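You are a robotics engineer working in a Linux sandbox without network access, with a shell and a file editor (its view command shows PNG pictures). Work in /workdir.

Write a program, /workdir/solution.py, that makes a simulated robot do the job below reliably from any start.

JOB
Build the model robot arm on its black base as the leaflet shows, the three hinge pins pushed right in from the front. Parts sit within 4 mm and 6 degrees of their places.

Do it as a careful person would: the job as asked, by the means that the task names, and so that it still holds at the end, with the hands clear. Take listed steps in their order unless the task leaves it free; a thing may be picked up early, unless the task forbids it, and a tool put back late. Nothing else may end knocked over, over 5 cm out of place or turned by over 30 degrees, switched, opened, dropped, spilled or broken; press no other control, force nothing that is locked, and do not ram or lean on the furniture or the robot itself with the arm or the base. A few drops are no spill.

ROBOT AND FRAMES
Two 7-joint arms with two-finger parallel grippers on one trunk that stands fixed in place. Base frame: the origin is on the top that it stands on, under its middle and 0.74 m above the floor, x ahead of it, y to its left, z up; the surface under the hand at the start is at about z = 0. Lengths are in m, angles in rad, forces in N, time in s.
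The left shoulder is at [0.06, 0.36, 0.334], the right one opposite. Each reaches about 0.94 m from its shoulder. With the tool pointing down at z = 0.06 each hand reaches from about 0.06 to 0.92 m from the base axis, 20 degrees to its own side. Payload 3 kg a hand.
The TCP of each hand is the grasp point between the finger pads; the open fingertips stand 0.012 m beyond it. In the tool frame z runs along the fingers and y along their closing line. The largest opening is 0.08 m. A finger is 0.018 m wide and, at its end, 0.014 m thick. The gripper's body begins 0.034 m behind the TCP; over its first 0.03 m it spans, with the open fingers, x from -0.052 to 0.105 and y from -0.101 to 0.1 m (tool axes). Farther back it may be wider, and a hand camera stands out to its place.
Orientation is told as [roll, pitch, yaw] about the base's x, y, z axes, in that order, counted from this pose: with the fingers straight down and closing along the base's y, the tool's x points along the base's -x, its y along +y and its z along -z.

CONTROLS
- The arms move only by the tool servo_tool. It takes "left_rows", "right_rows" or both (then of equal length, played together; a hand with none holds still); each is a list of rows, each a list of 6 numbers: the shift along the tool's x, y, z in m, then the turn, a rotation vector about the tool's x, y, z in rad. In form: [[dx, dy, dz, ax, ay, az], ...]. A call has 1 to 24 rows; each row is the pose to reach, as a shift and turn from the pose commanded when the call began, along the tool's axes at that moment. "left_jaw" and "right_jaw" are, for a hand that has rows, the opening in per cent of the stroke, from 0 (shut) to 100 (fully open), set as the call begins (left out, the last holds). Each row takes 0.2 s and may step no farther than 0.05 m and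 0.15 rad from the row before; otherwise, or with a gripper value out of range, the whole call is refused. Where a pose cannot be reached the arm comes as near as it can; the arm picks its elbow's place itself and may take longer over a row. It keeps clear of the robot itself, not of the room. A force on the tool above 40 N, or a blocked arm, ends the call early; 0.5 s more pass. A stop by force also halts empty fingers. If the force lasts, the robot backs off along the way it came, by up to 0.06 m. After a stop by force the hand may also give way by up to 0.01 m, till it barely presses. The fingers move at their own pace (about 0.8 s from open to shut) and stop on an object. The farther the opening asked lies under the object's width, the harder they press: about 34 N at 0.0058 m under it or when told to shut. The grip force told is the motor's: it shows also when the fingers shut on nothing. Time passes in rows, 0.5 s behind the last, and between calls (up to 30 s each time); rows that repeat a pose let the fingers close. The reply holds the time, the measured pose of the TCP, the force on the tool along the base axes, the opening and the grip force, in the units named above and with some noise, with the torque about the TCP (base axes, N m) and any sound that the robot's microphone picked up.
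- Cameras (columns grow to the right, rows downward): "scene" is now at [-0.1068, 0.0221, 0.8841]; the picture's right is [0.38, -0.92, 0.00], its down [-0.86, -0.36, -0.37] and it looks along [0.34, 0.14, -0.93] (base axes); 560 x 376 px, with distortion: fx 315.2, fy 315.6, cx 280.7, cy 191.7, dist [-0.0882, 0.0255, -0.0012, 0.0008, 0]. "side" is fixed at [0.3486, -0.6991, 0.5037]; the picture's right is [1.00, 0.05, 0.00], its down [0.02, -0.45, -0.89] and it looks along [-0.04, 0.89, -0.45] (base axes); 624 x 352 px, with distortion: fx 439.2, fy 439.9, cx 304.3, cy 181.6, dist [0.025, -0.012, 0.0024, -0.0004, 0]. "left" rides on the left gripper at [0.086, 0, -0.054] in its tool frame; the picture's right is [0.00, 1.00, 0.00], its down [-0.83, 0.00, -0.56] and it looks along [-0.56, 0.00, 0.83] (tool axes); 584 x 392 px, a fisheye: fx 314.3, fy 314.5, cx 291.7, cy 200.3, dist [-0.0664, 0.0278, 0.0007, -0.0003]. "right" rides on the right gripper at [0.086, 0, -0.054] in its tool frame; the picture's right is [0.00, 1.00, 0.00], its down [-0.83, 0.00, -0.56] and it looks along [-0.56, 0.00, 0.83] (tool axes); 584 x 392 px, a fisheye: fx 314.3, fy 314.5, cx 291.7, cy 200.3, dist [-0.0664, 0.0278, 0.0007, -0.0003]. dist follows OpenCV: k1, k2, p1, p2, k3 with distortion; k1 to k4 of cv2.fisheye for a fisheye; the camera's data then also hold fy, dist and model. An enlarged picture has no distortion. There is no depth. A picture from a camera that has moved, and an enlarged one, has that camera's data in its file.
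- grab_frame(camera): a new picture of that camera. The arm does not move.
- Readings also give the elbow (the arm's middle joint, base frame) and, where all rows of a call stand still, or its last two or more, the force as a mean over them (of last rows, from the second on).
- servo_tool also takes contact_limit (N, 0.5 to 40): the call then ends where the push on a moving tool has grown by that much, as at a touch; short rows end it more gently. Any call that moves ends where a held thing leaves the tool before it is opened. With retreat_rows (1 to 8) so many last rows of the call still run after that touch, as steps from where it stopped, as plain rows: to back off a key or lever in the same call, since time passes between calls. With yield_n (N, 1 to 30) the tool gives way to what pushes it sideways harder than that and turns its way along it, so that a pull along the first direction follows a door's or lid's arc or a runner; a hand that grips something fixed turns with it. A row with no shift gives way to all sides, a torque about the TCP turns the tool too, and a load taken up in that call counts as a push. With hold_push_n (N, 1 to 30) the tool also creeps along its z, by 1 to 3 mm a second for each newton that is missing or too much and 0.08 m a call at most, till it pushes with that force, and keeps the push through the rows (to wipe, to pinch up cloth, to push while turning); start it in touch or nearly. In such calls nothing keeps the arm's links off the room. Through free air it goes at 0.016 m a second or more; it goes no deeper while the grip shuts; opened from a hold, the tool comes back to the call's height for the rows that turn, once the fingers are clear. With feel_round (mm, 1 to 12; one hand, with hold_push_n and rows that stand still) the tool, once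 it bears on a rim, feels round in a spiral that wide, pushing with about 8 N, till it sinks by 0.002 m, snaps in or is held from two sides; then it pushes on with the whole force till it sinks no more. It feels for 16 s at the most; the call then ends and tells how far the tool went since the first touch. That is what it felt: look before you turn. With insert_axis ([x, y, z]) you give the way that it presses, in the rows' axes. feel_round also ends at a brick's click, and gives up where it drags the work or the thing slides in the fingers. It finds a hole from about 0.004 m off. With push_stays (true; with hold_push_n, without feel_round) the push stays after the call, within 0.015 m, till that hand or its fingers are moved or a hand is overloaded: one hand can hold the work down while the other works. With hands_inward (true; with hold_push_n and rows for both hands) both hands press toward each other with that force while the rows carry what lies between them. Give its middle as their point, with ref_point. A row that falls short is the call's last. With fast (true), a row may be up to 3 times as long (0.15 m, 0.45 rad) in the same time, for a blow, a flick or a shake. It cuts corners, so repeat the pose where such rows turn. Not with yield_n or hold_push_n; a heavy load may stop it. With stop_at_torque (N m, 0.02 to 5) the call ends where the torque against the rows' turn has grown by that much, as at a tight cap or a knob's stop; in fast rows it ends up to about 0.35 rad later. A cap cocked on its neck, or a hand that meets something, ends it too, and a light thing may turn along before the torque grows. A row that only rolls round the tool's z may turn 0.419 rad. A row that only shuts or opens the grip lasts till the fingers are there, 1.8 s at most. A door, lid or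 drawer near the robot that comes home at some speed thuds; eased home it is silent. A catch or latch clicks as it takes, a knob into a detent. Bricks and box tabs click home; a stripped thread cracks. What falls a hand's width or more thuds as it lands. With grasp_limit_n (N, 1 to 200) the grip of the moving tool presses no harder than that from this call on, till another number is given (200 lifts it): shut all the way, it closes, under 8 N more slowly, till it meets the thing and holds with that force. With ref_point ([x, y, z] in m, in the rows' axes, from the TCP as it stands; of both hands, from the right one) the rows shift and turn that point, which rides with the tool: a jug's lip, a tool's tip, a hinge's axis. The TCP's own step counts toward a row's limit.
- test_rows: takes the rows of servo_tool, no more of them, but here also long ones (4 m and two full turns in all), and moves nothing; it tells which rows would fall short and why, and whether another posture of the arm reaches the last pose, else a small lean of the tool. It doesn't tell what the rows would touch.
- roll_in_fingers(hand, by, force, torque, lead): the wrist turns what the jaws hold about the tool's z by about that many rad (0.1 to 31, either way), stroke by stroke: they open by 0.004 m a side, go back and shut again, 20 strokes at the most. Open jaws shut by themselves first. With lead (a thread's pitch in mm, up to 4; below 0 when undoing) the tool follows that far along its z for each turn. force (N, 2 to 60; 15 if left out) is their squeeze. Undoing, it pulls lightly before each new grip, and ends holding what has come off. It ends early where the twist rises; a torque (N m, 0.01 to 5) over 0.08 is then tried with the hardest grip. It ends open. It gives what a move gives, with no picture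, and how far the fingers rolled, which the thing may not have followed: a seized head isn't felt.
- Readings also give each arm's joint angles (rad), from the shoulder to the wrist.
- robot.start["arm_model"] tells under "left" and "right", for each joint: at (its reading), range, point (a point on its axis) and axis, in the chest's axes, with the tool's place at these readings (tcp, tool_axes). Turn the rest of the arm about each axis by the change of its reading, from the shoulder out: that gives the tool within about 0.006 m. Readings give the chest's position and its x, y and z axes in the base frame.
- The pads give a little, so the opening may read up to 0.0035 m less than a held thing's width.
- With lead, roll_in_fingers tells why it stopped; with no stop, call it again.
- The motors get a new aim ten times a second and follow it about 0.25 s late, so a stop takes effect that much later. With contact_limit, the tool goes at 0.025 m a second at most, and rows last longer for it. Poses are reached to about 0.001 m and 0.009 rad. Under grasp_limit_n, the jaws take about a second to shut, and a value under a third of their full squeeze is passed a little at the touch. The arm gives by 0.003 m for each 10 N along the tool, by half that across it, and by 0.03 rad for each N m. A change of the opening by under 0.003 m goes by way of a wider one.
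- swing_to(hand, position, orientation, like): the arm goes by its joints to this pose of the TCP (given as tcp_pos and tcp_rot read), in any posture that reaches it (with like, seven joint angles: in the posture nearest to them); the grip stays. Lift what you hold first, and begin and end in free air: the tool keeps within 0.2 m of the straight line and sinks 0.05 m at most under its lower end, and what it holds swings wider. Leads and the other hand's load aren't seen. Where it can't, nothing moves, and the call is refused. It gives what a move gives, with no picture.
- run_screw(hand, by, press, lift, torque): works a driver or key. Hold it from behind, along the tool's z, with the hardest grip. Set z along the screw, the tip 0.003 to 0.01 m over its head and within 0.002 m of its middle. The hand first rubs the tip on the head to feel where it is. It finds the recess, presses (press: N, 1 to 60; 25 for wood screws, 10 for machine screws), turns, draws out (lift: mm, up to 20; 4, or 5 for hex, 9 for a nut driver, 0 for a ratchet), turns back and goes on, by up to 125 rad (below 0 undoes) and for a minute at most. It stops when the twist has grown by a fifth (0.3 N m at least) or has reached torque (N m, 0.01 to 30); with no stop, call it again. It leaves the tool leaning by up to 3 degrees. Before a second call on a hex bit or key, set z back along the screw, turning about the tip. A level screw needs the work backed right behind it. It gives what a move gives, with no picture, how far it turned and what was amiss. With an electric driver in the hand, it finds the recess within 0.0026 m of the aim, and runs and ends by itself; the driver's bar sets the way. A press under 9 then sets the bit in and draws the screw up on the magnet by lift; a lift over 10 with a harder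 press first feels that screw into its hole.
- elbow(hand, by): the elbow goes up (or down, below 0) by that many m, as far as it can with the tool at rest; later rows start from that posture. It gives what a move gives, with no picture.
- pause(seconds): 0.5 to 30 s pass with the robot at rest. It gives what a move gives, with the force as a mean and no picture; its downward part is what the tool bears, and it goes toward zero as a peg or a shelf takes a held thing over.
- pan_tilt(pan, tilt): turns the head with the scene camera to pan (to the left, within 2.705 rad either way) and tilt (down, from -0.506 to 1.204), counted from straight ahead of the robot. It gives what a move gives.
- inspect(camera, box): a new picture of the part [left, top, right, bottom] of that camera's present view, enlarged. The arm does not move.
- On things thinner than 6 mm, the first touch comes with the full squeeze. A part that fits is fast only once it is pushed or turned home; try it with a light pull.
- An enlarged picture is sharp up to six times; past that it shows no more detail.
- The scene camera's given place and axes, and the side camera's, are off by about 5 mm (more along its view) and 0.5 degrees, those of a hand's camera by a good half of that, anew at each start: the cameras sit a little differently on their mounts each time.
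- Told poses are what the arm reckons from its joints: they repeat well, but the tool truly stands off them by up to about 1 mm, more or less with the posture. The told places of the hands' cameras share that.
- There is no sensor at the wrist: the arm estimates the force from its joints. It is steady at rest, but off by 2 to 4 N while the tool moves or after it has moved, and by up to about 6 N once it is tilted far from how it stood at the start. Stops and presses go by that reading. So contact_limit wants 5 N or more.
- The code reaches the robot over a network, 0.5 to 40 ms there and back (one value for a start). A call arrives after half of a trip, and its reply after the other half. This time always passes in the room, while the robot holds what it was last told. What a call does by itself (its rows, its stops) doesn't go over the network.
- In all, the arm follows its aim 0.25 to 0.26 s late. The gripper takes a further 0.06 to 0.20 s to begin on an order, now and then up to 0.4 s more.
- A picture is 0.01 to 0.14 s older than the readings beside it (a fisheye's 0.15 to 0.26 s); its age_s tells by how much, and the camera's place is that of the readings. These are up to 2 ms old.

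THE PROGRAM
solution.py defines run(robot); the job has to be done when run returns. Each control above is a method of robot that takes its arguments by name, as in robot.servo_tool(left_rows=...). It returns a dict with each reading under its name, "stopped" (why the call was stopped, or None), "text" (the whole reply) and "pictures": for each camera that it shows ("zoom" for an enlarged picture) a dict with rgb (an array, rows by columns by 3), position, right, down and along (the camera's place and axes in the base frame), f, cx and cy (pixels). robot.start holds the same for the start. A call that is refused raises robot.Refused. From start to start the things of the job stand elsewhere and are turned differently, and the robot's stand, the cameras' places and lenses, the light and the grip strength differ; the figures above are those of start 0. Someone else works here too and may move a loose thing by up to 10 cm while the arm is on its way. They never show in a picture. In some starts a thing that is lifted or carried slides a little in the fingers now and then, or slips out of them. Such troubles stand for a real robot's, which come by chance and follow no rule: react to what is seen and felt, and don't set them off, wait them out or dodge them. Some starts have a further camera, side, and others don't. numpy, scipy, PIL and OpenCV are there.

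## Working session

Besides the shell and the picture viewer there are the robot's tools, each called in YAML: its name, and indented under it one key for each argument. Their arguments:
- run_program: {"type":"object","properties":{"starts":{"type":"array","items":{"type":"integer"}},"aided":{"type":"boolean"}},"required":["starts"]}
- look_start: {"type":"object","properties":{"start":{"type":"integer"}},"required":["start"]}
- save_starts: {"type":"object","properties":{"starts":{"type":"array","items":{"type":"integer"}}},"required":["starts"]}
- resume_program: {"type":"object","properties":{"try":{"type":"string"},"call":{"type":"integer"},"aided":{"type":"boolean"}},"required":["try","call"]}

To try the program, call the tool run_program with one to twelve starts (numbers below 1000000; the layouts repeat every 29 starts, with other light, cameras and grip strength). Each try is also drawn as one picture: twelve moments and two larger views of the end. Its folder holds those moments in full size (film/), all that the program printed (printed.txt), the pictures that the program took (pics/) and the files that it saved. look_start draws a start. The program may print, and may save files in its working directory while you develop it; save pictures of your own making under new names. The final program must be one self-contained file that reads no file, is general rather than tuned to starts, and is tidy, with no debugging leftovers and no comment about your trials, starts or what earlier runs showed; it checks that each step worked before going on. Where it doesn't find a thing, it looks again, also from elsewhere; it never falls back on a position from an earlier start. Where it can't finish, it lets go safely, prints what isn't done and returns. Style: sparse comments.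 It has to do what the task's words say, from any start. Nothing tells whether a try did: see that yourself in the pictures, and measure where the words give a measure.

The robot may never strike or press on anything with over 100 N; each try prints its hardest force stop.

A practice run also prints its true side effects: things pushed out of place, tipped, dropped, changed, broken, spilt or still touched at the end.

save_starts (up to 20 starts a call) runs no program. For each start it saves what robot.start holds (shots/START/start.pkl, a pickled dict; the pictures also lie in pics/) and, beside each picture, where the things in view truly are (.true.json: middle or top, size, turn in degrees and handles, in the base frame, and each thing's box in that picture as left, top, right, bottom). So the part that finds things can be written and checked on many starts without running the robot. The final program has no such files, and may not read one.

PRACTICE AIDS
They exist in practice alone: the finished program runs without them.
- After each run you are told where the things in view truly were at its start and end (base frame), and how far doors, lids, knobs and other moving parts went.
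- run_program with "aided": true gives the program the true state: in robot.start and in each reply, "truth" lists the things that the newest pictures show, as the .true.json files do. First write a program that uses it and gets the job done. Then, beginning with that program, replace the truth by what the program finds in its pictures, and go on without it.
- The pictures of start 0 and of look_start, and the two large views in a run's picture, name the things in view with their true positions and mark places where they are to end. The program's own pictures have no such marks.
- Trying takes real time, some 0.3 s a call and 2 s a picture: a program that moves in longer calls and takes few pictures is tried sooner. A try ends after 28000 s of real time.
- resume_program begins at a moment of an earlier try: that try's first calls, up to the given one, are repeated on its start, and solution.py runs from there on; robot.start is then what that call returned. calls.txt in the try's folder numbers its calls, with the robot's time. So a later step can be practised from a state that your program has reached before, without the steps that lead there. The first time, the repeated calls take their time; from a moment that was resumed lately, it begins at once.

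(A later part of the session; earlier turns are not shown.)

```bash
cd /workdir; cat src/f_hand.py src/h_bench.py src/j_job.py dev/hooks.py dev/base.py build.py
```

```text
# ---------------------------------------------------------------- hands and cameras

MOUNT = pose(np.array([[0, 1, 0], [-0.8279, 0, -0.5609], [-0.5609, 0, 0.8279]]).T, (0.086, 0, -0.054))


class Mishap(Exception):
    """Something did not go as planned; the step starts again from what is there now."""


def camera_pose(data):
    R = Rotation.from_matrix(np.array([data["right"], data["down"], data["along"]]).T).as_matrix()
    return pose(R, data["position"])


class Camera:
    """told is the pose that the robot reports; told @ fix is where the camera really sits."""

    def __init__(self, robot, name):
        self.robot, self.name, self.lens = robot, name, robot.start["pictures"][name]
        self.size = np.array(self.lens["rgb"].shape[1::-1])
        self.told, self.fix = camera_pose(self.lens), np.eye(4)

    @property
    def eye(self):
        return (self.told @ self.fix)[:3, 3]

    def pixels(self, points):
        lens, v = self.lens, apply(inv(self.told @ self.fix), points)
        side = np.hypot(v[:, 0], v[:, 1]) + 1e-9
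        angle, k = np.arctan2(side, v[:, 2]), lens["dist"]
        if lens.get("model") == "fisheye":
            r = angle * np.polyval([*k[::-1], 1], angle ** 2)
        else:
            r = np.tan(np.minimum(angle, 1.0))
            r *= 1 + k[0] * r ** 2 + k[1] * r ** 4
        return lens["f"] * v[:, :2] * (r / side)[:, None] + (lens["cx"], lens["cy"])

    def shows(self, points):
        uv = self.pixels(points)
        return ((uv > 0) & (uv < self.size)).all(1)

    def zoom(self, points, border=8 * MM):
        """An enlarged picture of the place where the points are."""
        uv = self.pixels(points).clip(0, self.size)
        half = np.ptp(uv, axis=0) / 2 + border * self.lens["f"] / np.linalg.norm(points.mean(0) - self.eye)
        half = np.clip(half, self.size.min() / 12, self.size / 2 - 1)
        middle = np.clip((uv.min(0) + uv.max(0)) / 2, half + 0.5, self.size - half - 0.5)
        data = self.robot.inspect(camera=self.name, box=np.r_[middle - half, middle + half].tolist())["pictures"]["zoom"]
        self.told = camera_pose(data)
        return Picture(data["rgb"], self.told @ self.fix, data["f"], (data["cx"], data["cy"]))


class Hand(Arm):
    def __init__(self, robot, name):
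        super().__init__(robot.start, name)
        self.robot, self.camera = robot, Camera(robot, name)
        self.held = self.grip = None
        self.read(robot.start)

    def read(self, reply):
        name = self.name
        self.T = pose(Rotation.from_euler("xyz", reply[name + "_tcp_rot"]).as_matrix() @ FINGERS_DOWN,
                      reply[name + "_tcp_pos"])
        self.q, self.width = np.array(reply[name + "_joint angles"]), reply[name + "_grip_width"]
        self.force = np.array(reply.get(name + "_mean force", reply[name + "_contact_force"]))
        self.camera.told = self.T @ MOUNT
        if self.held:
            self.held.T = self.T @ inv(self.grip.T)
        return reply["stopped"]

    @property
    def gear(self):
        balls = hand_balls(self.width, self.side)
        return np.vstack([balls, load_balls(self.held.kind.shape, inv(self.grip.T))]) if self.held else balls

    def play(self, poses, opening=None, **options):
        """Moves through poses, one a row; returns why it was stopped, if it was."""
        origin = self.T
        if opening is not None:
            options[self.name + "_jaw"] = float(np.clip(100 * opening / STROKE, 0, 100))
        for k in range(0, len(poses), 24):
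            steps = inv(origin) @ np.array(poses[k:k + 24])
            options[self.name + "_rows"] = np.c_[steps[:, :3, 3], rotvec(steps[:, :3, :3])].tolist()
            stopped = self.read(self.robot.servo_tool(**options))
            note("play", self.name, len(steps), {a: b for a, b in options.items() if "rows" not in a}, "err", twist_to(poses[k:k + 24][-1], self.T, self.T[:3, 3]) * 1e3, "F", self.force, "w", self.width, stopped or "")  # dev
            if stopped:
                return stopped
            origin = poses[k:k + 24][-1]
        return None

    def move(self, *poses, step=20 * MM, **options):
        stopped = self.play(through([self.T, *poses], step)[1:] + [poses[-1]], **options)
        if stopped or gap(self.T, poses[-1])[0] > 8 * MM:
            raise Mishap(f"the {self.name} hand did not get through: {stopped}")

    def settle(self, T):
        """Moves to T and takes out what the arm falls short."""
        for _ in range(4):
            shift, angle = gap(self.T, T)
            if shift < 0.15 * MM and angle < 0.1 * DEG:
                break
            self.move(T, step=10 * MM)

    def rest(self):
        self.read(self.robot.pause(seconds=0.5))

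    def jaws(self, opening):
        return self.play([self.T], opening)

    def swing(self, q):
        T = self.tool(q)
        angles = Rotation.from_matrix(T[:3, :3] @ FINGERS_DOWN).as_euler("xyz")
        reply = self.robot.swing_to(hand=self.name, position=T[:3, 3].tolist(), orientation=angles.tolist(), like=q.tolist())
        stopped = self.read(reply)
        note("swing", self.name, "t", reply["time"], "dq", (self.q - q).round(2), "err", twist_to(T, self.T, self.T[:3, 3]) * 1e3, stopped or "")  # dev
        if stopped:
            raise Mishap(f"the {self.name} arm was stopped: {stopped}")


# ---------------------------------------------------------------- moving about the bench

PIN_REST = box((-25, 25), (-14, 2), (9, 41))
PARKED = np.array([0, 0, 0, 1.35, 0, 1.79, 0])
HAND_CAMERA = spread(0.4, 0.08)
ON_TABLE = spread([10, 10, 1.0], [0.3, 0.3, 10])


class Bench:
    """The robot, what is known of the things round it, and safe ways to move and to look."""

    def __init__(self, robot):
        self.robot = robot
        self.hands = [Hand(robot, name) for name in ("left", "right")]
        self.scene = Camera(robot, "scene")
        self.parts, self.fixtures, self.table = [], [], None

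    def other(self, hand):
        return self.hands[hand is self.hands[0]]

    def obstacles(self, *without):
        held = [hand.held for hand in self.hands]
        return Obstacles(self.table, placed([p for p in self.parts if p not in without and p not in held]) + self.fixtures)

    def space(self, hand, *reserved):
        other = self.other(hand)
        return Space(hand, self.obstacles(), np.vstack([other.filled(other.q, other.gear), *reserved]))

    def travel(self, hand, goal):
        if abs(goal - hand.q).max() < 0.02:
            return
        space = self.space(hand)
        for margin in (22 * MM, 14 * MM, 7 * MM):
            try:
                for q in space.route(hand.q, goal, hand.gear, margin) or ():
                    hand.swing(q)
            except self.robot.Refused as refusal:
                note("refused", refusal)  # dev
                space.shy += 8 * MM
            if gap(hand.T, hand.tool(goal))[0] < 10 * MM and abs(goal - hand.q).max() < 0.5:
                return
        raise Mishap(f"no way for the {hand.name} arm")

    def make_way(self, hand, reserved):
        """Parks the hand unless it is clear of the reserved balls already."""
        space = Space(hand, self.obstacles(), reserved)
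        if space.room(hand.q, hand.gear, True)[0, 10:].min() > 30 * MM:
            return
        q = np.array([PARKED + [turn, lean, 0, lean, 0, 0, 0]
                      for turn in np.arange(-1.8, 1.9, 0.2) for lean in (-0.3, 0, 0.3)])
        room = self.space(hand, reserved).room(q, hand.gear)
        costs = 5 * shortfall(room[:, 10:].min(1), AMPLE) + 5 * shortfall(room.min(1), 20 * MM) + 0.2 * abs(q - hand.q).sum(1)
        self.travel(hand, q[costs.argmin()])

    def hiders(self, *without):
        return ([(p.kind.shape, p.T) for p in self.parts if p not in without]
                + [(hand_shape(h.grip.width if h.held else h.width), h.T) for h in self.hands])

    def view(self, camera, points, parts, prior=HAND_CAMERA):
        picture = camera.zoom(points)
        return View(picture, in_the_way(self.hiders(*parts), picture.eye, points), prior)

    def vantage(self, hand, points, dislike, reserved=(), distances=(0.2, 0.3), hiders=()):
        """A posture from which the hand's camera sees the points; dislike rates the directions towards the camera."""
        middle, space = points.mean(0), self.space(hand, *reserved)
        ways = np.array([rz(a) @ ry(-e) @ EX for e in np.arange(10, 90, 15) * DEG
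                         for a in np.linspace(0, 2 * np.pi, int(24 * np.cos(e)) + 2)[1:]])
        blockers = np.vstack([space.others, hand.column])
        options = []
        for way, cost in zip(ways, dislike(ways)):
            for k, distance in enumerate(distances if cost < np.inf else ()):
                eye = middle + distance * way
                sight = np.linspace(eye, middle, 14)[:-2]
                if between_balls(sight, 0, blockers[:, :3], blockers[:, 3]).min() > 0 and self.table.room(*sight.T).min() > 5 * MM:
                    hidden = np.any([shape.hides(apply(inv(T), points), apply(inv(T), eye))
                                     for shape, T in in_the_way(hiders, eye, points)] + [np.zeros(len(points))], axis=0)
                    options.append((cost + 0.15 * k + 3 * hidden.mean(), eye))
        best = (np.inf, None)
        for cost, eye in sorted(options, key=lambda option: option[0]):
            if cost + 0.4 > best[0]:
                break
            R = swing_between(EZ, unit(middle - eye))
            q = hand.solve([pose(R @ rz(roll), eye) @ inv(MOUNT) for roll in np.arange(12) * np.pi / 6], 12)[0]
            if len(q):
                room = space.room(q, hand.gear)[:, 10:].min(1)
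                costs = cost + posture_cost(hand, q) + 0.05 * abs(q - hand.q).sum(1) + 2 * shortfall(room, AMPLE)
                costs[(room < 15 * MM) | (space.room(q, hand.gear).min(1) < 0)] = np.inf
                best = min(best, (costs.min(), q[costs.argmin()]), key=lambda b: b[0])
        return best

    def calibrate(self, base):
        """Finds how the hands' cameras sit on their mounts, from views of the base all round."""
        sightings = []
        for hand in self.hands:
            self.make_way(self.other(hand), hand.filled(hand.solve(pose(FINGERS_DOWN, base.middle + 0.2 * EZ))[0][::4], hand.gear))
            space, used = self.space(hand), []
            tools = [pose(rz(yaw) @ ry(-tilt) @ FINGERS_DOWN) for yaw in np.arange(24) * np.pi / 12 for tilt in (-0.5, -0.1, 0.4)]
            tools = np.array([shifted(T, base.middle - apply(T @ MOUNT, 0.2 * EZ)) for T in tools])
            q, index = hand.solve(tools, 16)
            usable = space.room(q, hand.gear).min(1) > 20 * MM
            q, R = q[usable], tools[index[usable], :3, :3]
            for _ in range(4):
                novelty = np.min([np.linalg.norm(R - S, axis=(1, 2)) for S in used] + [np.full(len(q), 2.0)], axis=0)
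                k = np.argmin(posture_cost(hand, q) + 0.04 * abs(q - hand.q).sum(1) - novelty)
                used.append(R[k])
                self.travel(hand, q[k])
                hand.rest()
                view = self.view(hand.camera, base.corners, [base], FIXED)
                guess = fit([Guess(BASE.shape, base.T, spread(15, 4), base.middle)], [view], 14 * MM)
                note("calib", hand.name, guess.score(), guess.seen, twist_to(base.T, guess.T, base.middle) * 1e3)  # dev
                keep("calib", [guess], [view], hand=hand.T)  # dev
                if guess.score() > 0.6:
                    sightings.append((hand.camera, view.start, guess))
        cameras = [hand.camera for hand in self.hands]
        info, pull = block_diag(spread([50, 50, 0.5], [0.05, 0.05, 20]), *[spread(4, 0.4)] * 2), np.zeros(18)
        for camera, T, guess in sightings:
            to_world = lever(base.middle - T[:3, 3]) @ np.kron(np.eye(2), T[:3, :3])
            J = np.hstack([np.eye(6)] + [-to_world * (camera is c) for c in cameras])
            weight = np.linalg.inv(np.linalg.inv(guess.info + spread(50, 20)) + np.linalg.inv(spread(0.4, 0.08)))
            info += J.T @ weight @ J
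            pull += J.T @ weight @ twist_to(base.T, guess.T, base.middle)
        move, *fixes = np.linalg.solve(info, pull).reshape(3, 6)
        note("calibrated", move * 1e3, np.array(fixes) * 1e3, "sd", np.sqrt(np.diag(np.linalg.inv(info))) * 1e3)  # dev
        base.T = twisted(base.T, move, base.middle)
        for camera, fix in zip(cameras, fixes):
            camera.fix = camera.fix @ pose(turn(fix[3:]), fix[:3])


def in_the_way(hiders, eye, points):
    """Those of the hiders that come near the sight lines from eye to the points."""
    middle = points.mean(0)
    ray, size, near = middle - eye, np.linalg.norm(points - middle, axis=1).max(), []
    for shape, T in hiders:
        centre = apply(T, shape.middle) - eye
        if np.linalg.norm(centre - np.clip(centre @ ray / (ray @ ray), 0, 1) * ray) < shape.radius + size + 10 * MM:
            near.append((shape, T))
    return near


# ---------------------------------------------------------------- the job

class Job(Bench):
    def __init__(self, robot):
        super().__init__(robot)
        self.mounted = {}

    def host(self, step):
        return self.mounted[step.host]

    def goal(self, step):
        return self.host(step).T @ step.place

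    def way(self, step):
        return self.host(step).T[:3, :3] @ step.way

    def taking(self, hand, part):
        space = Space(hand, self.obstacles(part), self.other(hand).column)
        return Visit(space, part.kind, part.T, 40 * MM * EZ, True)

    def putting(self, hand, step, without):
        space = Space(hand, self.obstacles(*without), self.other(hand).column)
        return Visit(space, step.kind, self.goal(step), -self.way(step) * (step.depth + 6 * MM), False)

    def plan(self, step):
        loose = [p for p in self.parts if p.kind is step.kind and not p.step]
        pairs = []
        for hand in self.hands:
            put = self.putting(hand, step, loose)
            pairs += [(self.taking(hand, part), put) for part in loose]
        transfer, n = plan_transfer(pairs)
        return transfer, transfer and loose[n % len(loose)]

    def pick(self, part, transfer):
        hand, reach, grip = transfer.arm, transfer.take, transfer.grip
        hand.jaws(reach.opening)
        self.travel(hand, reach.trail[0])
        hand.rest()
        view = self.view(hand.camera, part.corners, [part], FIXED)
        guess = fit([Guess(part.kind.shape, part.T, ON_TABLE)], [view], 8 * MM)
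        note("pick look", guess.score(), guess.seen, twist_to(part.T, guess.T, part.middle) * 1e3)  # dev
        keep("pick", [guess], [view], hand=hand.T)  # dev
        change, part.T = guess.T @ inv(part.T), guess.T
        T = change @ reach.T
        hand.move(change @ reach.before[-1], blend(change @ reach.before[-1], T, 0.55))
        hand.move(T, step=4 * MM, contact_limit=12)
        hand.settle(T)
        hand.jaws(0)
        if abs(hand.width + 1.5 * MM - grip.width) > 4 * MM:
            raise Mishap(f"the {part.kind.name} is not in the grip")
        hand.held, hand.grip = part, grip
        hand.move(*[change @ A for A in reach.after], step=12 * MM)

    def align(self, hand, step, observer, reach):
        """Measures the held part against its host."""
        part, host, way = hand.held, self.host(step), self.way(step)
        mouth = apply(self.goal(step), part.kind.shape.middle) - way * step.depth
        points = np.vstack([part.corners, host.corners])
        views = [self.view(hand.camera, points, [part, host])]
        if observer:
            views.append(self.view(observer.camera, points, [part, host], spread(1.5, 0.15)))
        for chosen in [views[:1], views[1:]] * (len(views) > 1):  # dev
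            a, b = Guess(part.kind.shape, part.T, spread([3, 0.7, 3], [1, 4, 1], hand.T[:3, :3])), Guess(host.kind.shape, host.T, spread([4, 4, 1.5], [1.5, 1.5, 3]))  # dev
            fit([a, b], [View(v.picture, v.hiders, v.prior) for v in chosen], reach)  # dev
            note("  single", a.score(), a.seen, b.score(), b.seen, "rel", twist_to(step.place, part.kind.nearest(inv(b.T) @ a.T, step.place), apply(inv(b.T), mouth)) * 1e3)  # dev
        held = Guess(part.kind.shape, part.T, spread([3, 0.7, 3], [1, 4, 1], hand.T[:3, :3]))
        target = Guess(host.kind.shape, host.T, spread([4, 4, 1.5], [1.5, 1.5, 3]))
        fit([held, target], views, reach)
        note("  both  ", held.score(), held.seen, target.score(), target.seen, "rel", twist_to(step.place, part.kind.nearest(inv(target.T) @ held.T, step.place), apply(inv(target.T), mouth)) * 1e3)  # dev
        note("  held moved", twist_to(part.T, held.T, part.middle) * 1e3, "host moved", twist_to(host.T, target.T, host.middle) * 1e3)  # dev
        keep("align " + step.title, [held, target], views, hand=hand.T)  # dev
        part.T, host.T = held.T, target.T
        hand.grip = Grip(inv(held.T) @ hand.T, hand.grip.width)

    def seat_pose(self, hand, step):
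        """The tool's pose that has the held part in its place."""
        return step.kind.nearest(self.goal(step), hand.held.T) @ hand.grip.T

    def insert(self, step, transfer, observer):
        hand, reach = transfer.arm, transfer.put
        self.travel(hand, reach.trail[0])
        hand.rest()
        self.align(hand, step, observer, 6 * MM)
        for _ in range(2):
            hand.settle(shifted(self.seat_pose(hand, step), -self.way(step) * (step.depth + 5 * MM)))
            self.align(hand, step, observer, 2 * MM)
        seat, way = self.seat_pose(hand, step), self.way(step)
        hand.settle(shifted(seat, -way * (step.depth + 2 * MM)))
        for left in np.r_[np.arange(step.depth - 4 * MM, 3 * MM, -10 * MM), 1.5 * MM, -2 * MM]:
            stopped = hand.play(straight(hand.T, shifted(seat, -way * left), 1.5 * MM), contact_limit=7)
            note("  left", (seat[:3, 3] - hand.T[:3, 3]) @ way * 1e3, "push", hand.force @ way)  # dev
            if stopped:
                break
        hand.rest()
        self.align(hand, step, observer, 2 * MM)
        part, hand.held = hand.held, None
        part.T, part.step = step.kind.nearest(part.T, self.goal(step)), step
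        self.mounted[step.kind] = part
        hand.jaws(reach.opening)
        hand.move(hand.T @ inv(reach.T) @ reach.after[0], step=12 * MM)
        host = self.host(step)
        views = [self.view(h.camera, np.vstack([part.corners, host.corners]), [part, host], spread(1, 0.1)) for h in (hand, observer) if h]
        a, b = Guess(part.kind.shape, part.T, spread(2, 2)), Guess(host.kind.shape, host.T, spread(2, 2))
        fit([a, b], views, 4 * MM)
        note("  after ", a.score(), a.seen, b.score(), b.seen, "rel", twist_to(step.place, step.kind.nearest(inv(b.T) @ a.T, step.place), apply(inv(b.T), part.middle)) * 1e3)  # dev
        keep("after " + step.title, [a, b], views, hand=hand.T)  # dev
        part.T, host.T = a.T, b.T

    def mount(self, step):
        transfer, part = self.plan(step)
        if not transfer:
            raise Mishap("no plan")
        hand, other = transfer.arm, self.other(transfer.arm)
        note("STEP", step.title, hand.name, transfer.cost, transfer.take.T[:3, 2], transfer.put.T[:3, 2])  # dev
        gear = hand_balls(transfer.take.opening, hand.side)
        reserved = hand.filled(np.vstack([transfer.take.trail[::3], transfer.put.trail[::3]]), gear)
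        way, goal = self.way(step), shifted(self.goal(step), -self.way(step) * (step.depth + 5 * MM))
        tool = shifted(transfer.put.T, -way * (step.depth + 5 * MM))
        first = unit((tool @ MOUNT)[:3, 3] - apply(goal, step.kind.shape.middle))
        points = np.vstack([apply(T, s.points[s.luck < 0.02]) for s, T in ((step.kind.shape, goal), (step.host.shape, self.host(step).T))])
        hiders = [(p.kind.shape, p.T) for p in self.parts if p not in (part, self.host(step))] + [(hand_shape(transfer.grip.width), tool)]
        cost, q = self.vantage(other, points, lambda ways: 2 * (ways @ first) ** 2 + 2 * (ways @ way + 0.35) ** 2, [reserved], (0.22, 0.32), hiders)
        note("vantage", cost)  # dev
        if q is None:
            self.make_way(other, reserved)
        else:
            self.travel(other, q)
        self.pick(part, transfer)
        self.insert(step, transfer, None if q is None else other)


def run(robot):
    job = Job(robot)
    dev_start(job)  # dev
    job.calibrate(job.mounted[BASE])
    for step in LEAFLET:
        job.mount(step)
import pickle, time
np.set_printoptions(precision=2, suppress=True, linewidth=250)
_T0 = time.process_time(); _N = [0]
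def note(*a):
    with open("log.txt", "a") as f: print(f"{time.process_time()-_T0:5.0f}", *[f"{x:.3f}" if isinstance(x, float) else str(x).replace("\n", "") for x in a], file=f)
def keep(tag, guesses, views, **more):
    _N[0] += 1
    names = {id(k.shape): k.name for k in KIT}
    rec = dict(tag=tag, guesses=[(names.get(id(g.shape)), g.start, g.T, g.prior, g.about) for g in guesses], more=more,
               views=[dict(rgb=cv2.imencode(".jpg", v.picture.rgb, [1, 97])[1], start=v.start, T=v.picture.T, f=v.picture.f, centre=v.picture.centre, prior=v.prior,
                           hiders=[(names.get(id(s), getattr(s, "width", None)), T) for s, T in v.hiders]) for v in views])
    with open("looks.pkl", "ab") as f: pickle.dump(rec, f)
    note("  kept", _N[0] - 1, tag)
def dev_start(job):
    N = {k.name: k for k in KIT}; N["model base"] = BASE
    ts = job.robot.start["truth"]; ts = ts["things"] if isinstance(ts, dict) else ts
    h = np.zeros(Table.CELLS.shape[:2])
    def paint(T, x, y, z):
        p = apply(inv(T), Table.CELLS); m = (p[..., 0] > x[0]) & (p[..., 0] < x[1]) & (p[..., 1] > y[0]) & (p[..., 1] < y[1]); h[m] = np.maximum(h, z(p) if callable(z) else z)[m]
    for t in ts:
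        if t["name"] in N:
            k = N[t["name"]]; job.parts.append(Part(k, pose(rz(t["yaw"] * DEG) @ rx(t["tilt"] * DEG), t["centre"]) @ pose(None, -k.shape.middle)))
            if k is PIN: job.fixtures.append((PIN_REST, job.parts[-1].T))
            if k is BASE: job.mounted[BASE] = job.parts[-1]; job.parts[-1].step = True
        T = pose(rz(t["yaw"] * DEG), list(t["centre"][:2]) + [0])
        if t["name"] == "leaflet": paint(T, (-.21, .21), (-.1, .1), lambda p: np.minimum((p[..., 1] + .1) * 1.7 + .01, .27))
        if t["name"] == "stylus": paint(T, (-.255, .015), (-.02, .02), .016); paint(T, (.2, .7), (.05, .3), .27); paint(T, (.11, .7), (-.25, .05), .03)
    h[Table.CELLS[..., 0] > 0.82] = 1
    job.table = Table(h)
import sys,glob,pickle,json,time; sys.path.insert(0,'/workdir')
for _f in sorted(glob.glob('/workdir/src/*.py')): exec(compile(open(_f).read(),_f,'exec'))
from truth import things
from mont import mont
np.set_printoptions(precision=3,suppress=True,linewidth=200)
NAMES={k.name:k for k in KIT}; NAMES['model base']=BASE
def from_truth(t):
    k=NAMES[t['name']]; R=rz(t['yaw']*DEG)@rx(t['tilt']*DEG)
    return Part(k,pose(R,t['centre'])@pose(None,-k.shape.middle))
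def true_parts(ts): return [from_truth(t) for t in ts if t['name'] in NAMES]
def paint(h,T,x,y,z):
    p=apply(inv(T),Table.CELLS); m=(p[...,0]>x[0])&(p[...,0]<x[1])&(p[...,1]>y[0])&(p[...,1]<y[1]); h[m]=np.maximum(h,z(p) if callable(z) else z)[m]
def true_table(ts):
    h=np.zeros(Table.CELLS.shape[:2])
    for t in ts:
        T=pose(rz(t['yaw']*DEG),t['centre'][:2]+[0])
        if t['name']=='leaflet': paint(h,T,(-.21,.21),(-.1,.1),lambda p:np.minimum((p[...,1]+.1)*1.7+.01,.27))
        if t['name']=='stylus': paint(h,T,(-.255,.015),(-.02,.02),.02)
    h[Table.CELLS[...,0]>0.82]=1
    return Table(h)
import glob,sys
dev=len(sys.argv)>1
text=''.join(open(f).read() for f in sorted(glob.glob('/workdir/src/*.py')))
if dev: text+='\n\n'+open('/workdir/dev/hooks.py').read()+''.join(open(f).read() for f in sys.argv[2:])
else: text=''.join(l for l in text.splitlines(True) if not l.rstrip().endswith('# dev'))
compile(text,'solution.py','exec'); open('/workdir/solution.py','w').write(text); print(len(text.splitlines()),'lines')
```

```bash
cd /workdir; ls runs/010_start11 runs/010_start11/*/ | head -60; tail -c 2500 runs/010_start11/calls.txt; cat runs/010_start11/printed.txt
```

```text
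runs/010_start11:
calls.txt
film
film.png
log.txt
looks.pkl
pics
printed.txt
solution.py

runs/010_start11/film/:
00_0s.png
01_5s.png
02_11s.png
03_18s.png
04_23s.png
05_31s.png
06_37s.png
07_45s.png
08_52s.png
09_59s.png
10_64s.png
11_66s.png

runs/010_start11/pics/:
000_left.json
000_left.png
000_right.json
000_right.png
000_scene.json
000_scene.png
000_side.json
000_side.png
003_zoom.json
003_zoom.png
007_zoom.json
007_zoom.png
011_zoom.json
011_zoom.png
015_zoom.json
015_zoom.png
021_zoom.json
021_zoom.png
025_zoom.json
025_zoom.png
029_zoom.json
029_zoom.png
032_zoom.json
032_zoom.png
041_zoom.json
041_zoom.png
1 2.1 s swing_to
2 3.1 s pause
3 3.2 s inspect
4 5.2 s swing_to
5 6.2 s pause
6 6.2 s inspect
7 9.9 s swing_to
8 10.9 s pause
9 11.0 s inspect
10 17.6 s swing_to
11 18.7 s pause
12 18.7 s inspect
13 23.3 s swing_to
14 24.7 s swing_to
15 26.8 s swing_to
16 27.8 s pause
17 27.8 s inspect
18 31.3 s swing_to
19 32.3 s pause
20 32.3 s inspect
21 37.1 s swing_to
22 38.1 s pause
23 38.1 s inspect
24 40.6 s swing_to
25 41.6 s pause
26 41.6 s inspect
27 45.3 s swing_to
28 46.7 s swing_to
29 47.9 s servo_tool
30 51.6 s swing_to
31 53.9 s swing_to
32 54.9 s pause
33 54.9 s inspect
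34 56.5 s servo_tool
35 59.0 s servo_tool
36 59.9 s servo_tool
37 60.8 s servo_tool
38 61.8 s servo_tool
39 62.7 s servo_tool
40 64.3 s servo_tool
41 66.2 s servo_tool
Traceback (most recent call last):
  File "solution.py", line 1523, in run
    job.mount(step)
    ~~~~~~~~~^^^^^^
  File "solution.py", line 1514, in mount
    self.pick(part, transfer)
    ~~~~~~~~~^^^^^^^^^^^^^^^^
  File "solution.py", line 1438, in pick
    hand.move(*[change @ A for A in reach.after], step=12 * MM)
    ~~~~~~~~~^^^^^^^^^^^^^^^^^^^^^^^^^^^^^^^^^^^^^^^^^^^^^^^^^^
  File "solution.py", line 1222, in move
    raise Mishap(f"the {self.name} hand did not get through: {stopped}")
<run_path>.Mishap: the right hand did not get through: None
```

```bash
cd /workdir; cat > solution.py <<'E'
import numpy as np
np.set_printoptions(precision=2, suppress=True, linewidth=200)
def run(robot):
    f=open("log.txt","w")
    def P(*a): print(*a,file=f); f.flush()
    P(list(robot.start.keys()))
    r=robot.servo_tool(right_rows=[[0,0,-0.01*(k+1),0,0,0] for k in range(8)]+[[0,0,-0.08,0,0,0]])
    P(r["text"])
    def show(tag,r): P(tag,r["time"],np.array(r["right_tcp_pos"])*1e3,np.array(r["right_tcp_rot"])*1e3,r["right_contact_force"],np.array(r["right_joint angles"])*1e3)
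    show("lift",r)
    for k in range(3): show("pause",robot.pause(seconds=0.5))
    for k in range(4): show("zero",robot.servo_tool(right_rows=[[0]*6]))
    for k in range(4): show("zero3",robot.servo_tool(right_rows=[[0]*6]*3))
    for k in range(6): show("x+0.3",robot.servo_tool(right_rows=[[0.0003,0,0,0,0,0]]*2))
    for k in range(6): show("x-0.3",robot.servo_tool(right_rows=[[-0.0003,0,0,0,0,0]]*2))
    for k in range(4): show("x+2",robot.servo_tool(right_rows=[[0.002,0,0,0,0,0]]*2)); show("  pause",robot.pause(seconds=0.5))
    for k in range(4): show("x-2",robot.servo_tool(right_rows=[[-0.002,0,0,0,0,0]]*2))
    for k in range(4): show("rz+3",robot.servo_tool(right_rows=[[0,0,0,0,0,0.003]]*2))
    for k in range(4): show("rx+3",robot.servo_tool(right_rows=[[0,0,0,0.003,0,0]]*2))
    for k in range(4): show("z-10",robot.servo_tool(right_rows=[[0,0,-0.01,0,0,0]]*2))
    r=robot.servo_tool(right_rows=[[0]*6]*3); P(r["text"]); P(list(r.keys()))
    r=robot.pause(seconds=0.5); P(r["text"]); P(list(r.keys()))
E
```

```text
(no output)
```

resume_program:
  try: "010_start11"
  call: 40

```text
start 11: the program ran to its end; ended at 113 s after 50 calls; force stops 0; side effects: arm dial is still touched; picture: runs/011_start11/film.png
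truly, at the start (base frame, m): model base middle [0.334, 0.09, 0.032], turned -81.0 degrees; dial ring middle [0.181, 0.269, 0.005], turned 176.0 degrees; turret middle [0.132, 0.086, 0.035], turned -70.0 degrees; lower arm middle [0.375, 0.222, 0.01], turned -87.0 degrees; elbow housing middle [0.325, 0.386, 0.045], turned -49.0 degrees; forearm middle [0.24, -0.185, 0.016], turned -96.0 degrees; wrist housing middle [0.172, -0.15, 0.018], turned -89.0 degrees; hinge pin middle [0.322, -0.024, 0.014], turned -88.0 degrees; hinge pin middle [0.323, -0.074, 0.014], turned -88.0 degrees; hinge pin middle [0.325, -0.123, 0.014], turned -88.0 degrees; axis motor middle [0.18, -0.326, 0.02], turned 120.0 degrees; axis motor middle [0.467, -0.137, 0.02], turned 65.0 degrees; axis motor middle [0.431, 0.06, 0.02], turned 24.0 degrees; tool flange middle [0.521, -0.192, 0.018], turned -55.0 degrees; stylus middle [0.399, -0.272, 0.046], turned -91.0 degrees; leaflet middle [0.647, 0.14, 0.133], turned -87.0 degrees
truly, at the end (base frame, m): model base middle [0.334, 0.09, 0.032], turned -81.0 degrees; dial ring middle [0.201, 0.268, 0.123], turned 176.0 degrees; turret middle [0.132, 0.086, 0.035], turned -70.0 degrees; lower arm middle [0.375, 0.222, 0.01], turned -87.0 degrees; elbow housing middle [0.325, 0.386, 0.045], turned -49.0 degrees; forearm middle [0.24, -0.185, 0.016], turned -96.0 degrees; wrist housing middle [0.172, -0.15, 0.018], turned -89.0 degrees; hinge pin middle [0.322, -0.024, 0.014], turned -88.0 degrees; hinge pin middle [0.323, -0.074, 0.014], turned -88.0 degrees; hinge pin middle [0.325, -0.123, 0.014], turned -88.0 degrees; axis motor middle [0.18, -0.326, 0.02], turned 120.0 degrees; axis motor middle [0.467, -0.137, 0.02], turned 65.0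 degrees; axis motor middle [0.431, 0.06, 0.02], turned 24.0 degrees; tool flange middle [0.521, -0.192, 0.018], turned -55.0 degrees; stylus middle [0.399, -0.272, 0.046], turned -91.0 degrees; leaflet middle [0.647, 0.14, 0.133], turned -87.0 degrees
```

```bash
cd /workdir; cat runs/011_start11/log.txt
```

```text
['stopped', 'text', 'time', 'left_tcp_pos', 'left_tcp_rot', 'left_contact_force', 'left_mean force', 'left_wrist_torque', 'left_grip_width', 'left_grip_force', 'left_joint angles', 'left_elbow', 'right_tcp_pos', 'right_tcp_rot', 'right_contact_force', 'right_mean force', 'right_wrist_torque', 'right_grip_width', 'right_grip_force', 'right_joint angles', 'right_elbow', "right joints allow a turn about the tool's z of", 'chest position', 'chest axes', 'head pan, tilt', 'pictures', 'arm_model']
time: 66.9
left_tcp_pos: [0.4362, 0.2473, 0.1648]
left_tcp_rot: [-0.6, -0.387, -1.459]
left_contact_force: [1.4, -3.4, 1.4]
left_wrist_torque: [0.47, 0.15, -0.17]
left_grip_width: 0.08
left_grip_force: 0.1
left_joint angles: [-1.051, 0.311, 1.152, 2.398, 0.204, 1.147, -1.555]
left_elbow: [0.189, 0.4342, 0.6249]
right_tcp_pos: [0.1963, 0.2684, 0.0938]
right_tcp_rot: [0.004, -0.176, 3.07]
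right_contact_force: [-1.7, 2.2, -0.9]
right_wrist_torque: [-0.2, -0.16, -0.05]
right_grip_width: 0.0578
right_grip_force: 40.1
right_joint angles: [0.997, 0.658, 0.358, 1.819, -0.066, 0.737, -1.731]
right_elbow: [0.1741, -0.1309, 0.5369]
right joints allow a turn about the tool's z of: [0.175, -0.175]
chest position: [-0.0001, 0.0001, 0.3339]
chest axes: [[1.0, 0.0, 0.0], [0.0, 1.0, 0.0], [0.0, 0.0, 1.0]]
head pan, tilt: [0.098, 1.147]
lift 66.9 [196.3 268.4  93.8] [   4. -176. 3070.] [-1.7, 2.2, -0.9] [  997.   658.   358.  1819.   -66.   737. -1731.]
pause 67.9 [196.2 268.4  93.8] [   2. -176. 3070.] [-0.8, 2.7, -0.2] [  997.   658.   358.  1819.   -66.   737. -1731.]
pause 68.9 [196.2 268.4  93.8] [   2. -176. 3070.] [-1.0, 3.0, -0.2] [  997.   658.   358.  1819.   -66.   737. -1731.]
pause 69.9 [196.2 268.4  93.8] [   2. -176. 3070.] [-1.6, 2.7, 0.2] [  997.   658.   358.  1819.   -66.   737. -1731.]
zero 70.6 [196.2 268.4  93.8] [   2. -176. 3070.] [-1.5, 2.1, 0.2] [  997.   658.   358.  1819.   -66.   737. -1731.]
zero 71.3 [196.2 268.4  93.8] [   2. -176. 3070.] [-1.4, 1.6, 0.3] [  997.   658.   358.  1819.   -66.   737. -1731.]
zero 72.0 [196.2 268.4  93.8] [   2. -176. 3070.] [-1.4, 1.7, 0.1] [  997.   658.   358.  1819.   -66.   737. -1731.]
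zero 72.8 [196.2 268.4  93.8] [   2. -176. 3070.] [-0.9, 1.6, 0.1] [  997.   658.   358.  1819.   -66.   737. -1731.]
zero3 73.9 [196.2 268.4  93.8] [   2. -176. 3070.] [-0.4, 2.0, 0.2] [  997.   658.   358.  1819.   -66.   737. -1731.]
zero3 75.0 [196.2 268.4  93.8] [   2. -176. 3070.] [-0.4, 1.9, 0.4] [  997.   658.   358.  1819.   -66.   737. -1731.]
zero3 76.1 [196.2 268.4  93.8] [   2. -176. 3070.] [-0.8, 2.2, -0.7] [  997.   658.   358.  1819.   -66.   737. -1731.]
zero3 77.2 [196.2 268.4  93.8] [   2. -176. 3070.] [-0.7, 2.0, -0.9] [  997.   658.   358.  1819.   -66.   737. -1731.]
x+0.3 78.1 [196.2 268.4  93.8] [   2. -176. 3070.] [0.1, 2.2, -0.7] [  997.   658.   358.  1819.   -66.   737. -1731.]
x+0.3 79.0 [197.2 268.8  93.8] [   2. -176. 3068.] [-0.8, 1.3, -0.9] [  995.   660.   358.  1817.   -66.   737. -1733.]
x+0.3 79.9 [197.2 268.8  93.9] [   2. -176. 3070.] [-0.9, 1.4, -0.7] [  995.   660.   358.  1817.   -66.   737. -1733.]
x+0.3 80.8 [197.2 268.8  93.9] [   2. -176. 3070.] [-1.0, 1.1, -0.8] [  995.   660.   358.  1817.   -66.   737. -1733.]
x+0.3 81.8 [198.1 268.6  93.5] [   2. -176. 3068.] [-1.4, -0.4, -1.8] [  993.   661.   358.  1815.   -66.   738. -1735.]
x+0.3 82.7 [198.1 268.6  93.5] [   2. -176. 3070.] [-1.3, -0.6, -1.5] [  995.   661.   358.  1815.   -66.   738. -1735.]
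x-0.3 83.6 [198.1 268.6  93.5] [   2. -176. 3070.] [-1.4, -0.4, -1.6] [  995.   661.   358.  1815.   -66.   738. -1735.]
x-0.3 84.5 [198.1 268.6  93.5] [   2. -176. 3070.] [-1.3, -0.6, -1.5] [  995.   661.   358.  1815.   -66.   738. -1735.]
x-0.3 85.4 [197.  268.7  94.3] [   2. -176. 3070.] [-0.8, -0.2, -1.3] [  995.   658.   358.  1817.   -66.   738. -1733.]
x-0.3 86.3 [197.  268.7  94.2] [   2. -176. 3070.] [-1.1, -0.5, -1.6] [  995.   658.   358.  1817.   -66.   738. -1733.]
x-0.3 87.2 [197.  268.7  94.3] [   2. -176. 3070.] [-0.8, -0.4, -1.1] [  995.   658.   358.  1817.   -66.   738. -1733.]
x-0.3 88.2 [196.  268.5  94.3] [   2. -176. 3070.] [-0.1, 1.2, -0.8] [  995.   658.   358.  1819.   -66.   737. -1731.]
x+2 89.1 [198.4 268.5  94. ] [   2. -176. 3070.] [-1.7, -0.2, 0.8] [  993.   660.   358.  1815.   -66.   738. -1735.]
  pause 90.1 [198.4 268.5  94. ] [   2. -176. 3070.] [-1.5, -0.4, 1.3] [  993.   660.   358.  1815.   -66.   738. -1735.]
x+2 91.0 [200.4 268.6  93.8] [   2. -176. 3070.] [-0.5, -0.9, 0.4] [  991.   661.   358.  1812.   -68.   740. -1737.]
  pause 92.0 [200.4 268.6  93.8] [   2. -176. 3070.] [-0.1, -1.2, 0.3] [  991.   661.   358.  1812.   -68.   740. -1737.]
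x+2 92.9 [202.8 268.5  93.5] [   2. -176. 3068.] [-1.4, 0.7, -0.2] [  988.   663.   358.  1812.   -68.   742. -1740.]
  pause 93.9 [202.8 268.5  93.5] [   2. -176. 3070.] [-0.8, 0.9, -0.1] [  988.   663.   358.  1812.   -68.   742. -1740.]
x+2 94.8 [204.2 268.   92.9] [   2. -176. 3068.] [-0.6, 1.3, 0.3] [  986.   665.   356.  1812.   -68.   740. -1742.]
  pause 95.8 [204.  268.1  92.9] [   2. -176. 3070.] [-0.1, 0.9, 0.8] [  986.   665.   356.  1812.   -68.   740. -1742.]
x-2 96.8 [202.5 267.8  93.5] [   2. -176. 3070.] [0.5, 0.8, 1.9] [  986.   661.   358.  1815.   -68.   740. -1740.]
x-2 97.7 [200.4 268.3  93.2] [   2. -176. 3070.] [-0.7, 1.2, 0.7] [  990.   663.   358.  1813.   -68.   740. -1737.]
x-2 98.6 [198.5 268.3  94.4] [   2. -176. 3070.] [-0.1, 1.0, -0.2] [  991.   660.   360.  1817.   -68.   738. -1735.]
x-2 99.5 [196.5 268.2  94. ] [   2. -176. 3070.] [0.3, 1.0, 0.1] [  993.   658.   361.  1820.   -68.   737. -1731.]
rz+3 100.4 [196.5 268.1  94. ] [   2. -176. 3070.] [0.4, 0.5, -0.2] [  991.   658.   361.  1820.   -68.   737. -1731.]
rz+3 101.3 [196.5 268.1  94. ] [   2. -176. 3070.] [0.3, 0.3, 0.1] [  991.   658.   361.  1820.   -68.   737. -1731.]
rz+3 102.2 [196.6 268.7  93.8] [   2. -176. 3059.] [-0.6, -0.6, 0.6] [  993.   660.   360.  1819.   -68.   735. -1723.]
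rz+3 103.1 [196.9 268.7  94. ] [   2. -176. 3059.] [0.4, -1.2, 0.4] [  993.   660.   360.  1819.   -68.   735. -1723.]
rx+3 104.0 [196.9 268.7  94. ] [   2. -176. 3059.] [0.5, -1.0, 1.5] [  993.   660.   360.  1819.   -68.   735. -1723.]
rx+3 105.0 [196.9 268.6  94. ] [   2. -176. 3059.] [0.6, -0.7, 1.5] [  993.   660.   360.  1819.   -68.   735. -1723.]
rx+3 105.9 [196.9 268.6  93.9] [  -7. -178. 3061.] [-0.5, -0.9, -0.5] [  990.   656.   361.  1826.   -65.   723. -1728.]
rx+3 106.8 [196.9 268.5  93.8] [  -7. -178. 3061.] [-0.3, -1.4, -0.4] [  990.   656.   361.  1826.   -65.   723. -1728.]
z-10 107.7 [198.1 268.7 104.1] [  -7. -178. 3061.] [-1.3, -0.6, -0.5] [  983.   639.   368.  1826.   -61.   740. -1730.]
z-10 108.6 [199.6 267.7 114.4] [  -7. -178. 3061.] [0.2, 0.7, -0.6] [  976.   620.   375.  1829.   -56.   757. -1731.]
z-10 109.5 [202.3 268.  123.1] [  -7. -178. 3061.] [-0.1, 0.6, -1.0] [  967.   604.   379.  1827.   -52.   775. -1735.]
z-10 110.4 [203.4 267.8 133.6] [  -5. -178. 3061.] [-0.2, 0.8, -0.1] [  960.   586.   386.  1826.   -49.   794. -1737.]
time: 111.5
left_tcp_pos: [0.4362, 0.2473, 0.1648]
left_tcp_rot: [-0.6, -0.387, -1.459]
left_contact_force: [0.9, -2.9, 1.4]
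left_mean force: [0.64, -2.93, 1.56]
left_wrist_torque: [0.46, 0.13, -0.21]
left_grip_width: 0.08
left_grip_force: 0.1
left_joint angles: [-1.051, 0.311, 1.152, 2.398, 0.204, 1.147, -1.555]
left_elbow: [0.189, 0.4342, 0.6249]
right_tcp_pos: [0.2034, 0.2679, 0.1336]
right_tcp_rot: [-0.007, -0.178, 3.061]
right_contact_force: [0.0, 0.4, -1.3]
right_mean force: [0.15, 0.57, -0.78]
right_wrist_torque: [0.02, 0.07, -0.18]
right_grip_width: 0.0578
right_grip_force: 40.2
right_joint angles: [0.962, 0.586, 0.386, 1.826, -0.049, 0.794, -1.737]
right_elbow: [0.1711, -0.1471, 0.555]
right joints allow a turn about the tool's z of: [0.0, -2.443]
chest position: [-0.0001, 0.0001, 0.3339]
chest axes: [[1.0, 0.0, 0.0], [0.0, 1.0, 0.0], [0.0, 0.0, 1.0]]
head pan, tilt: [0.098, 1.147]
['stopped', 'text', 'time', 'left_tcp_pos', 'left_tcp_rot', 'left_contact_force', 'left_mean force', 'left_wrist_torque', 'left_grip_width', 'left_grip_force', 'left_joint angles', 'left_elbow', 'right_tcp_pos', 'right_tcp_rot', 'right_contact_force', 'right_mean force', 'right_wrist_torque', 'right_grip_width', 'right_grip_force', 'right_joint angles', 'right_elbow', "right joints allow a turn about the tool's z of", 'chest position', 'chest axes', 'head pan, tilt', 'pictures']
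time: 112.5
left_tcp_pos: [0.4362, 0.2473, 0.1648]
left_tcp_rot: [-0.6, -0.387, -1.459]
left_contact_force: [0.3, -2.7, 1.7]
left_mean force: [0.52, -2.88, 1.58]
left_wrist_torque: [0.44, 0.08, -0.18]
left_grip_width: 0.08
left_grip_force: 0.0
left_joint angles: [-1.051, 0.311, 1.152, 2.398, 0.204, 1.147, -1.555]
left_elbow: [0.189, 0.4342, 0.6249]
right_tcp_pos: [0.2033, 0.2679, 0.1336]
right_tcp_rot: [-0.007, -0.178, 3.061]
right_contact_force: [-0.3, 0.5, -1.7]
right_mean force: [-0.22, 0.34, -1.46]
right_wrist_torque: [0.0, 0.06, -0.17]
right_grip_width: 0.0578
right_grip_force: 39.5
right_joint angles: [0.962, 0.586, 0.386, 1.826, -0.049, 0.794, -1.737]
right_elbow: [0.1711, -0.1471, 0.555]
chest position: [-0.0001, 0.0001, 0.3339]
chest axes: [[1.0, 0.0, 0.0], [0.0, 1.0, 0.0], [0.0, 0.0, 1.0]]
head pan, tilt: [0.098, 1.147]
['stopped', 'text', 'time', 'left_tcp_pos', 'left_tcp_rot', 'left_contact_force', 'left_mean force', 'left_wrist_torque', 'left_grip_width', 'left_grip_force', 'left_joint angles', 'left_elbow', 'right_tcp_pos', 'right_tcp_rot', 'right_contact_force', 'right_mean force', 'right_wrist_torque', 'right_grip_width', 'right_grip_force', 'right_joint angles', 'right_elbow', 'chest position', 'chest axes', 'head pan, tilt', 'pictures']
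```

```bash
cd /workdir; cat > solution.py <<'E'
import numpy as np
from scipy.spatial.transform import Rotation
np.set_printoptions(precision=2, suppress=True, linewidth=200)
def run(robot):
    f=open("log.txt","w")
    def P(*a): print(*a,file=f); f.flush()
    def RR(r): return Rotation.from_euler("xyz",r["right_tcp_rot"]).as_matrix()@np.diag([-1.,1,-1])
    def short(r): return [l for l in r["text"].splitlines() if not l.startswith(("left_","chest","head"))]
    R=RR(robot.start)
    P(short(robot.start))
    up=R.T@np.array([0,0,1.])
    rows=[[*(up*0.01*(k+1)),0,0,0] for k in range(12)]
    r=robot.test_rows(right_rows=rows); P(r)
    for name,d in (("-x",[-1,0,0]),("+y",[0,1,0]),("+x",[1,0,0]),("-x+y",[-.7,.7,0])):
        d=R.T@np.array(d,float)
        r=robot.test_rows(right_rows=[[*(up*0.03+d*0.01*(k+1)),0,0,0] for k in range(24)]); P(name,r["text"])
    r=robot.servo_tool(right_rows=rows); P(short(r))
E
```

```text
(no output)
```

resume_program:
  try: "010_start11"
  call: 40

```text
start 11: the program ran to its end; ended at 66 s after 6 calls; force stops 0; side effects: arm dial is still touched; picture: runs/012_start11/film.png
truly, at the start (base frame, m): model base middle [0.334, 0.09, 0.032], turned -81.0 degrees; dial ring middle [0.181, 0.269, 0.005], turned 176.0 degrees; turret middle [0.132, 0.086, 0.035], turned -70.0 degrees; lower arm middle [0.375, 0.222, 0.01], turned -87.0 degrees; elbow housing middle [0.325, 0.386, 0.045], turned -49.0 degrees; forearm middle [0.24, -0.185, 0.016], turned -96.0 degrees; wrist housing middle [0.172, -0.15, 0.018], turned -89.0 degrees; hinge pin middle [0.322, -0.024, 0.014], turned -88.0 degrees; hinge pin middle [0.323, -0.074, 0.014], turned -88.0 degrees; hinge pin middle [0.325, -0.123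, 0.014], turned -88.0 degrees; axis motor middle [0.18, -0.326, 0.02], turned 120.0 degrees; axis motor middle [0.467, -0.137, 0.02], turned 65.0 degrees; axis motor middle [0.431, 0.06, 0.02], turned 24.0 degrees; tool flange middle [0.521, -0.192, 0.018], turned -55.0 degrees; stylus middle [0.399, -0.272, 0.046], turned -91.0 degrees; leaflet middle [0.647, 0.14, 0.133], turned -87.0 degrees
truly, at the end (base frame, m): model base middle [0.334, 0.09, 0.032], turned -81.0 degrees; dial ring middle [0.181, 0.269, 0.07], turned 176.0 degrees; turret middle [0.132, 0.086, 0.035], turned -70.0 degrees; lower arm middle [0.375, 0.222, 0.01], turned -87.0 degrees; elbow housing middle [0.325, 0.386, 0.045], turned -49.0 degrees; forearm middle [0.24, -0.185, 0.016], turned -96.0 degrees; wrist housing middle [0.172, -0.15, 0.018], turned -89.0 degrees; hinge pin middle [0.322, -0.024, 0.014], turned -88.0 degrees; hinge pin middle [0.323, -0.074, 0.014], turned -88.0 degrees; hinge pin middle [0.325, -0.123, 0.014], turned -88.0 degrees; axis motor middle [0.18, -0.326, 0.02], turned 120.0 degrees; axis motor middle [0.467, -0.137, 0.02], turned 65.0 degrees; axis motor middle [0.431, 0.06, 0.02], turned 24.0 degrees; tool flange middle [0.521, -0.192, 0.018], turned -55.0 degrees; stylus middle [0.399, -0.272, 0.046], turned -91.0 degrees; leaflet middle [0.647, 0.14, 0.133], turned -87.0 degrees
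```

```bash
cd /workdir; cat runs/012_start11/log.txt
```

```text
['time: 64.3', 'right_tcp_pos: [0.1828, 0.2699, 0.0153]', 'right_tcp_rot: [0.002, -0.176, 3.07]', 'right_contact_force: [-2.4, 1.8, 0.7]', 'right_mean force: [-1.97, 0.97, 0.72]', 'right_wrist_torque: [-0.21, -0.28, -0.04]', 'right_grip_width: 0.0578', 'right_grip_force: 39.6', 'right_joint angles: [1.121, 0.801, 0.244, 1.782, -0.003, 0.611, -1.772]', 'right_elbow: [0.1649, -0.0972, 0.4961]', "right joints allow a turn about the tool's z of: [1.222, -0.175]"]
{'stopped': None, 'text': 'right hand would fall short: row 7, 8, 9, 10, 11, 12 (row 7: the arm would meet the other arm; short by 0.005 m and 0.0 rad; no clear posture reaches the last pose from here; it does with the tool turned by [0.262, -0.017, -0.052] rad about the base axes)', 'right hand would fall short': 'row 7, 8, 9, 10, 11, 12 (row 7: the arm would meet the other arm; short by 0.005 m and 0.0 rad; no clear posture reaches the last pose from here; it does with the tool turned by [0.262, -0.017, -0.052] rad about the base axes)', 'pictures': {}}
-x right hand would fall short: row 1, 2, 3, 4, 5, 6, 7, 8, 9, 10, 11, 12, 13, 14, 15, 16, 17, 18, 19, 20, 21, 22, 23, 24 (row 1: the arm would meet the robot's body; short by 0.02 m and 0.0 rad; no clear posture reaches the last pose from here)
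+y right hand would fall short: row 1, 2, 3, 4, 5, 6, 7, 8, 9, 10, 11, 12, 13, 14, 15, 16, 17, 18, 19, 20, 21, 22, 23, 24 (row 1: the arm would meet the robot's body; short by 0.018 m and 0.0 rad; no clear posture reaches the last pose from here)
+x right hand would fall short: row 12, 13, 14, 15, 16, 17, 18, 19, 20, 21, 22, 23, 24 (row 12: the arm would meet the other arm; short by 0.012 m and 0.0 rad; no clear posture reaches the last pose from here; it does with the tool turned by [0.506, -0.035, -0.087] rad about the base axes)
-x+y right hand would fall short: row 1, 2, 3, 4, 5, 6, 7, 8, 9, 10, 11, 12, 13, 14, 15, 16, 17, 18, 19, 20, 21, 22, 23, 24 (row 1: the arm would meet the robot's body; short by 0.022 m and 0.0 rad; no clear posture reaches the last pose from here)
['time: 66.2', 'right_tcp_pos: [0.1828, 0.2692, 0.0804]', 'right_tcp_rot: [0.004, -0.176, 3.068]', 'right_contact_force: [-0.1, 0.6, -0.5]', 'right_wrist_torque: [-0.06, 0.02, -0.16]', 'right_grip_width: 0.0578', 'right_grip_force: 40.1', 'right_joint angles: [1.108, 0.661, 0.257, 1.826, 0.024, 0.705, -1.773]', 'right_elbow: [0.1561, -0.1209, 0.5339]', 'right hand out of reach, approached as far as the arm can: row 7 (row 7: the arm would meet the other arm; short by 0.005 m and 0.0 rad)', "right joints allow a turn about the tool's z of: [0.175, -0.175]"]
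```

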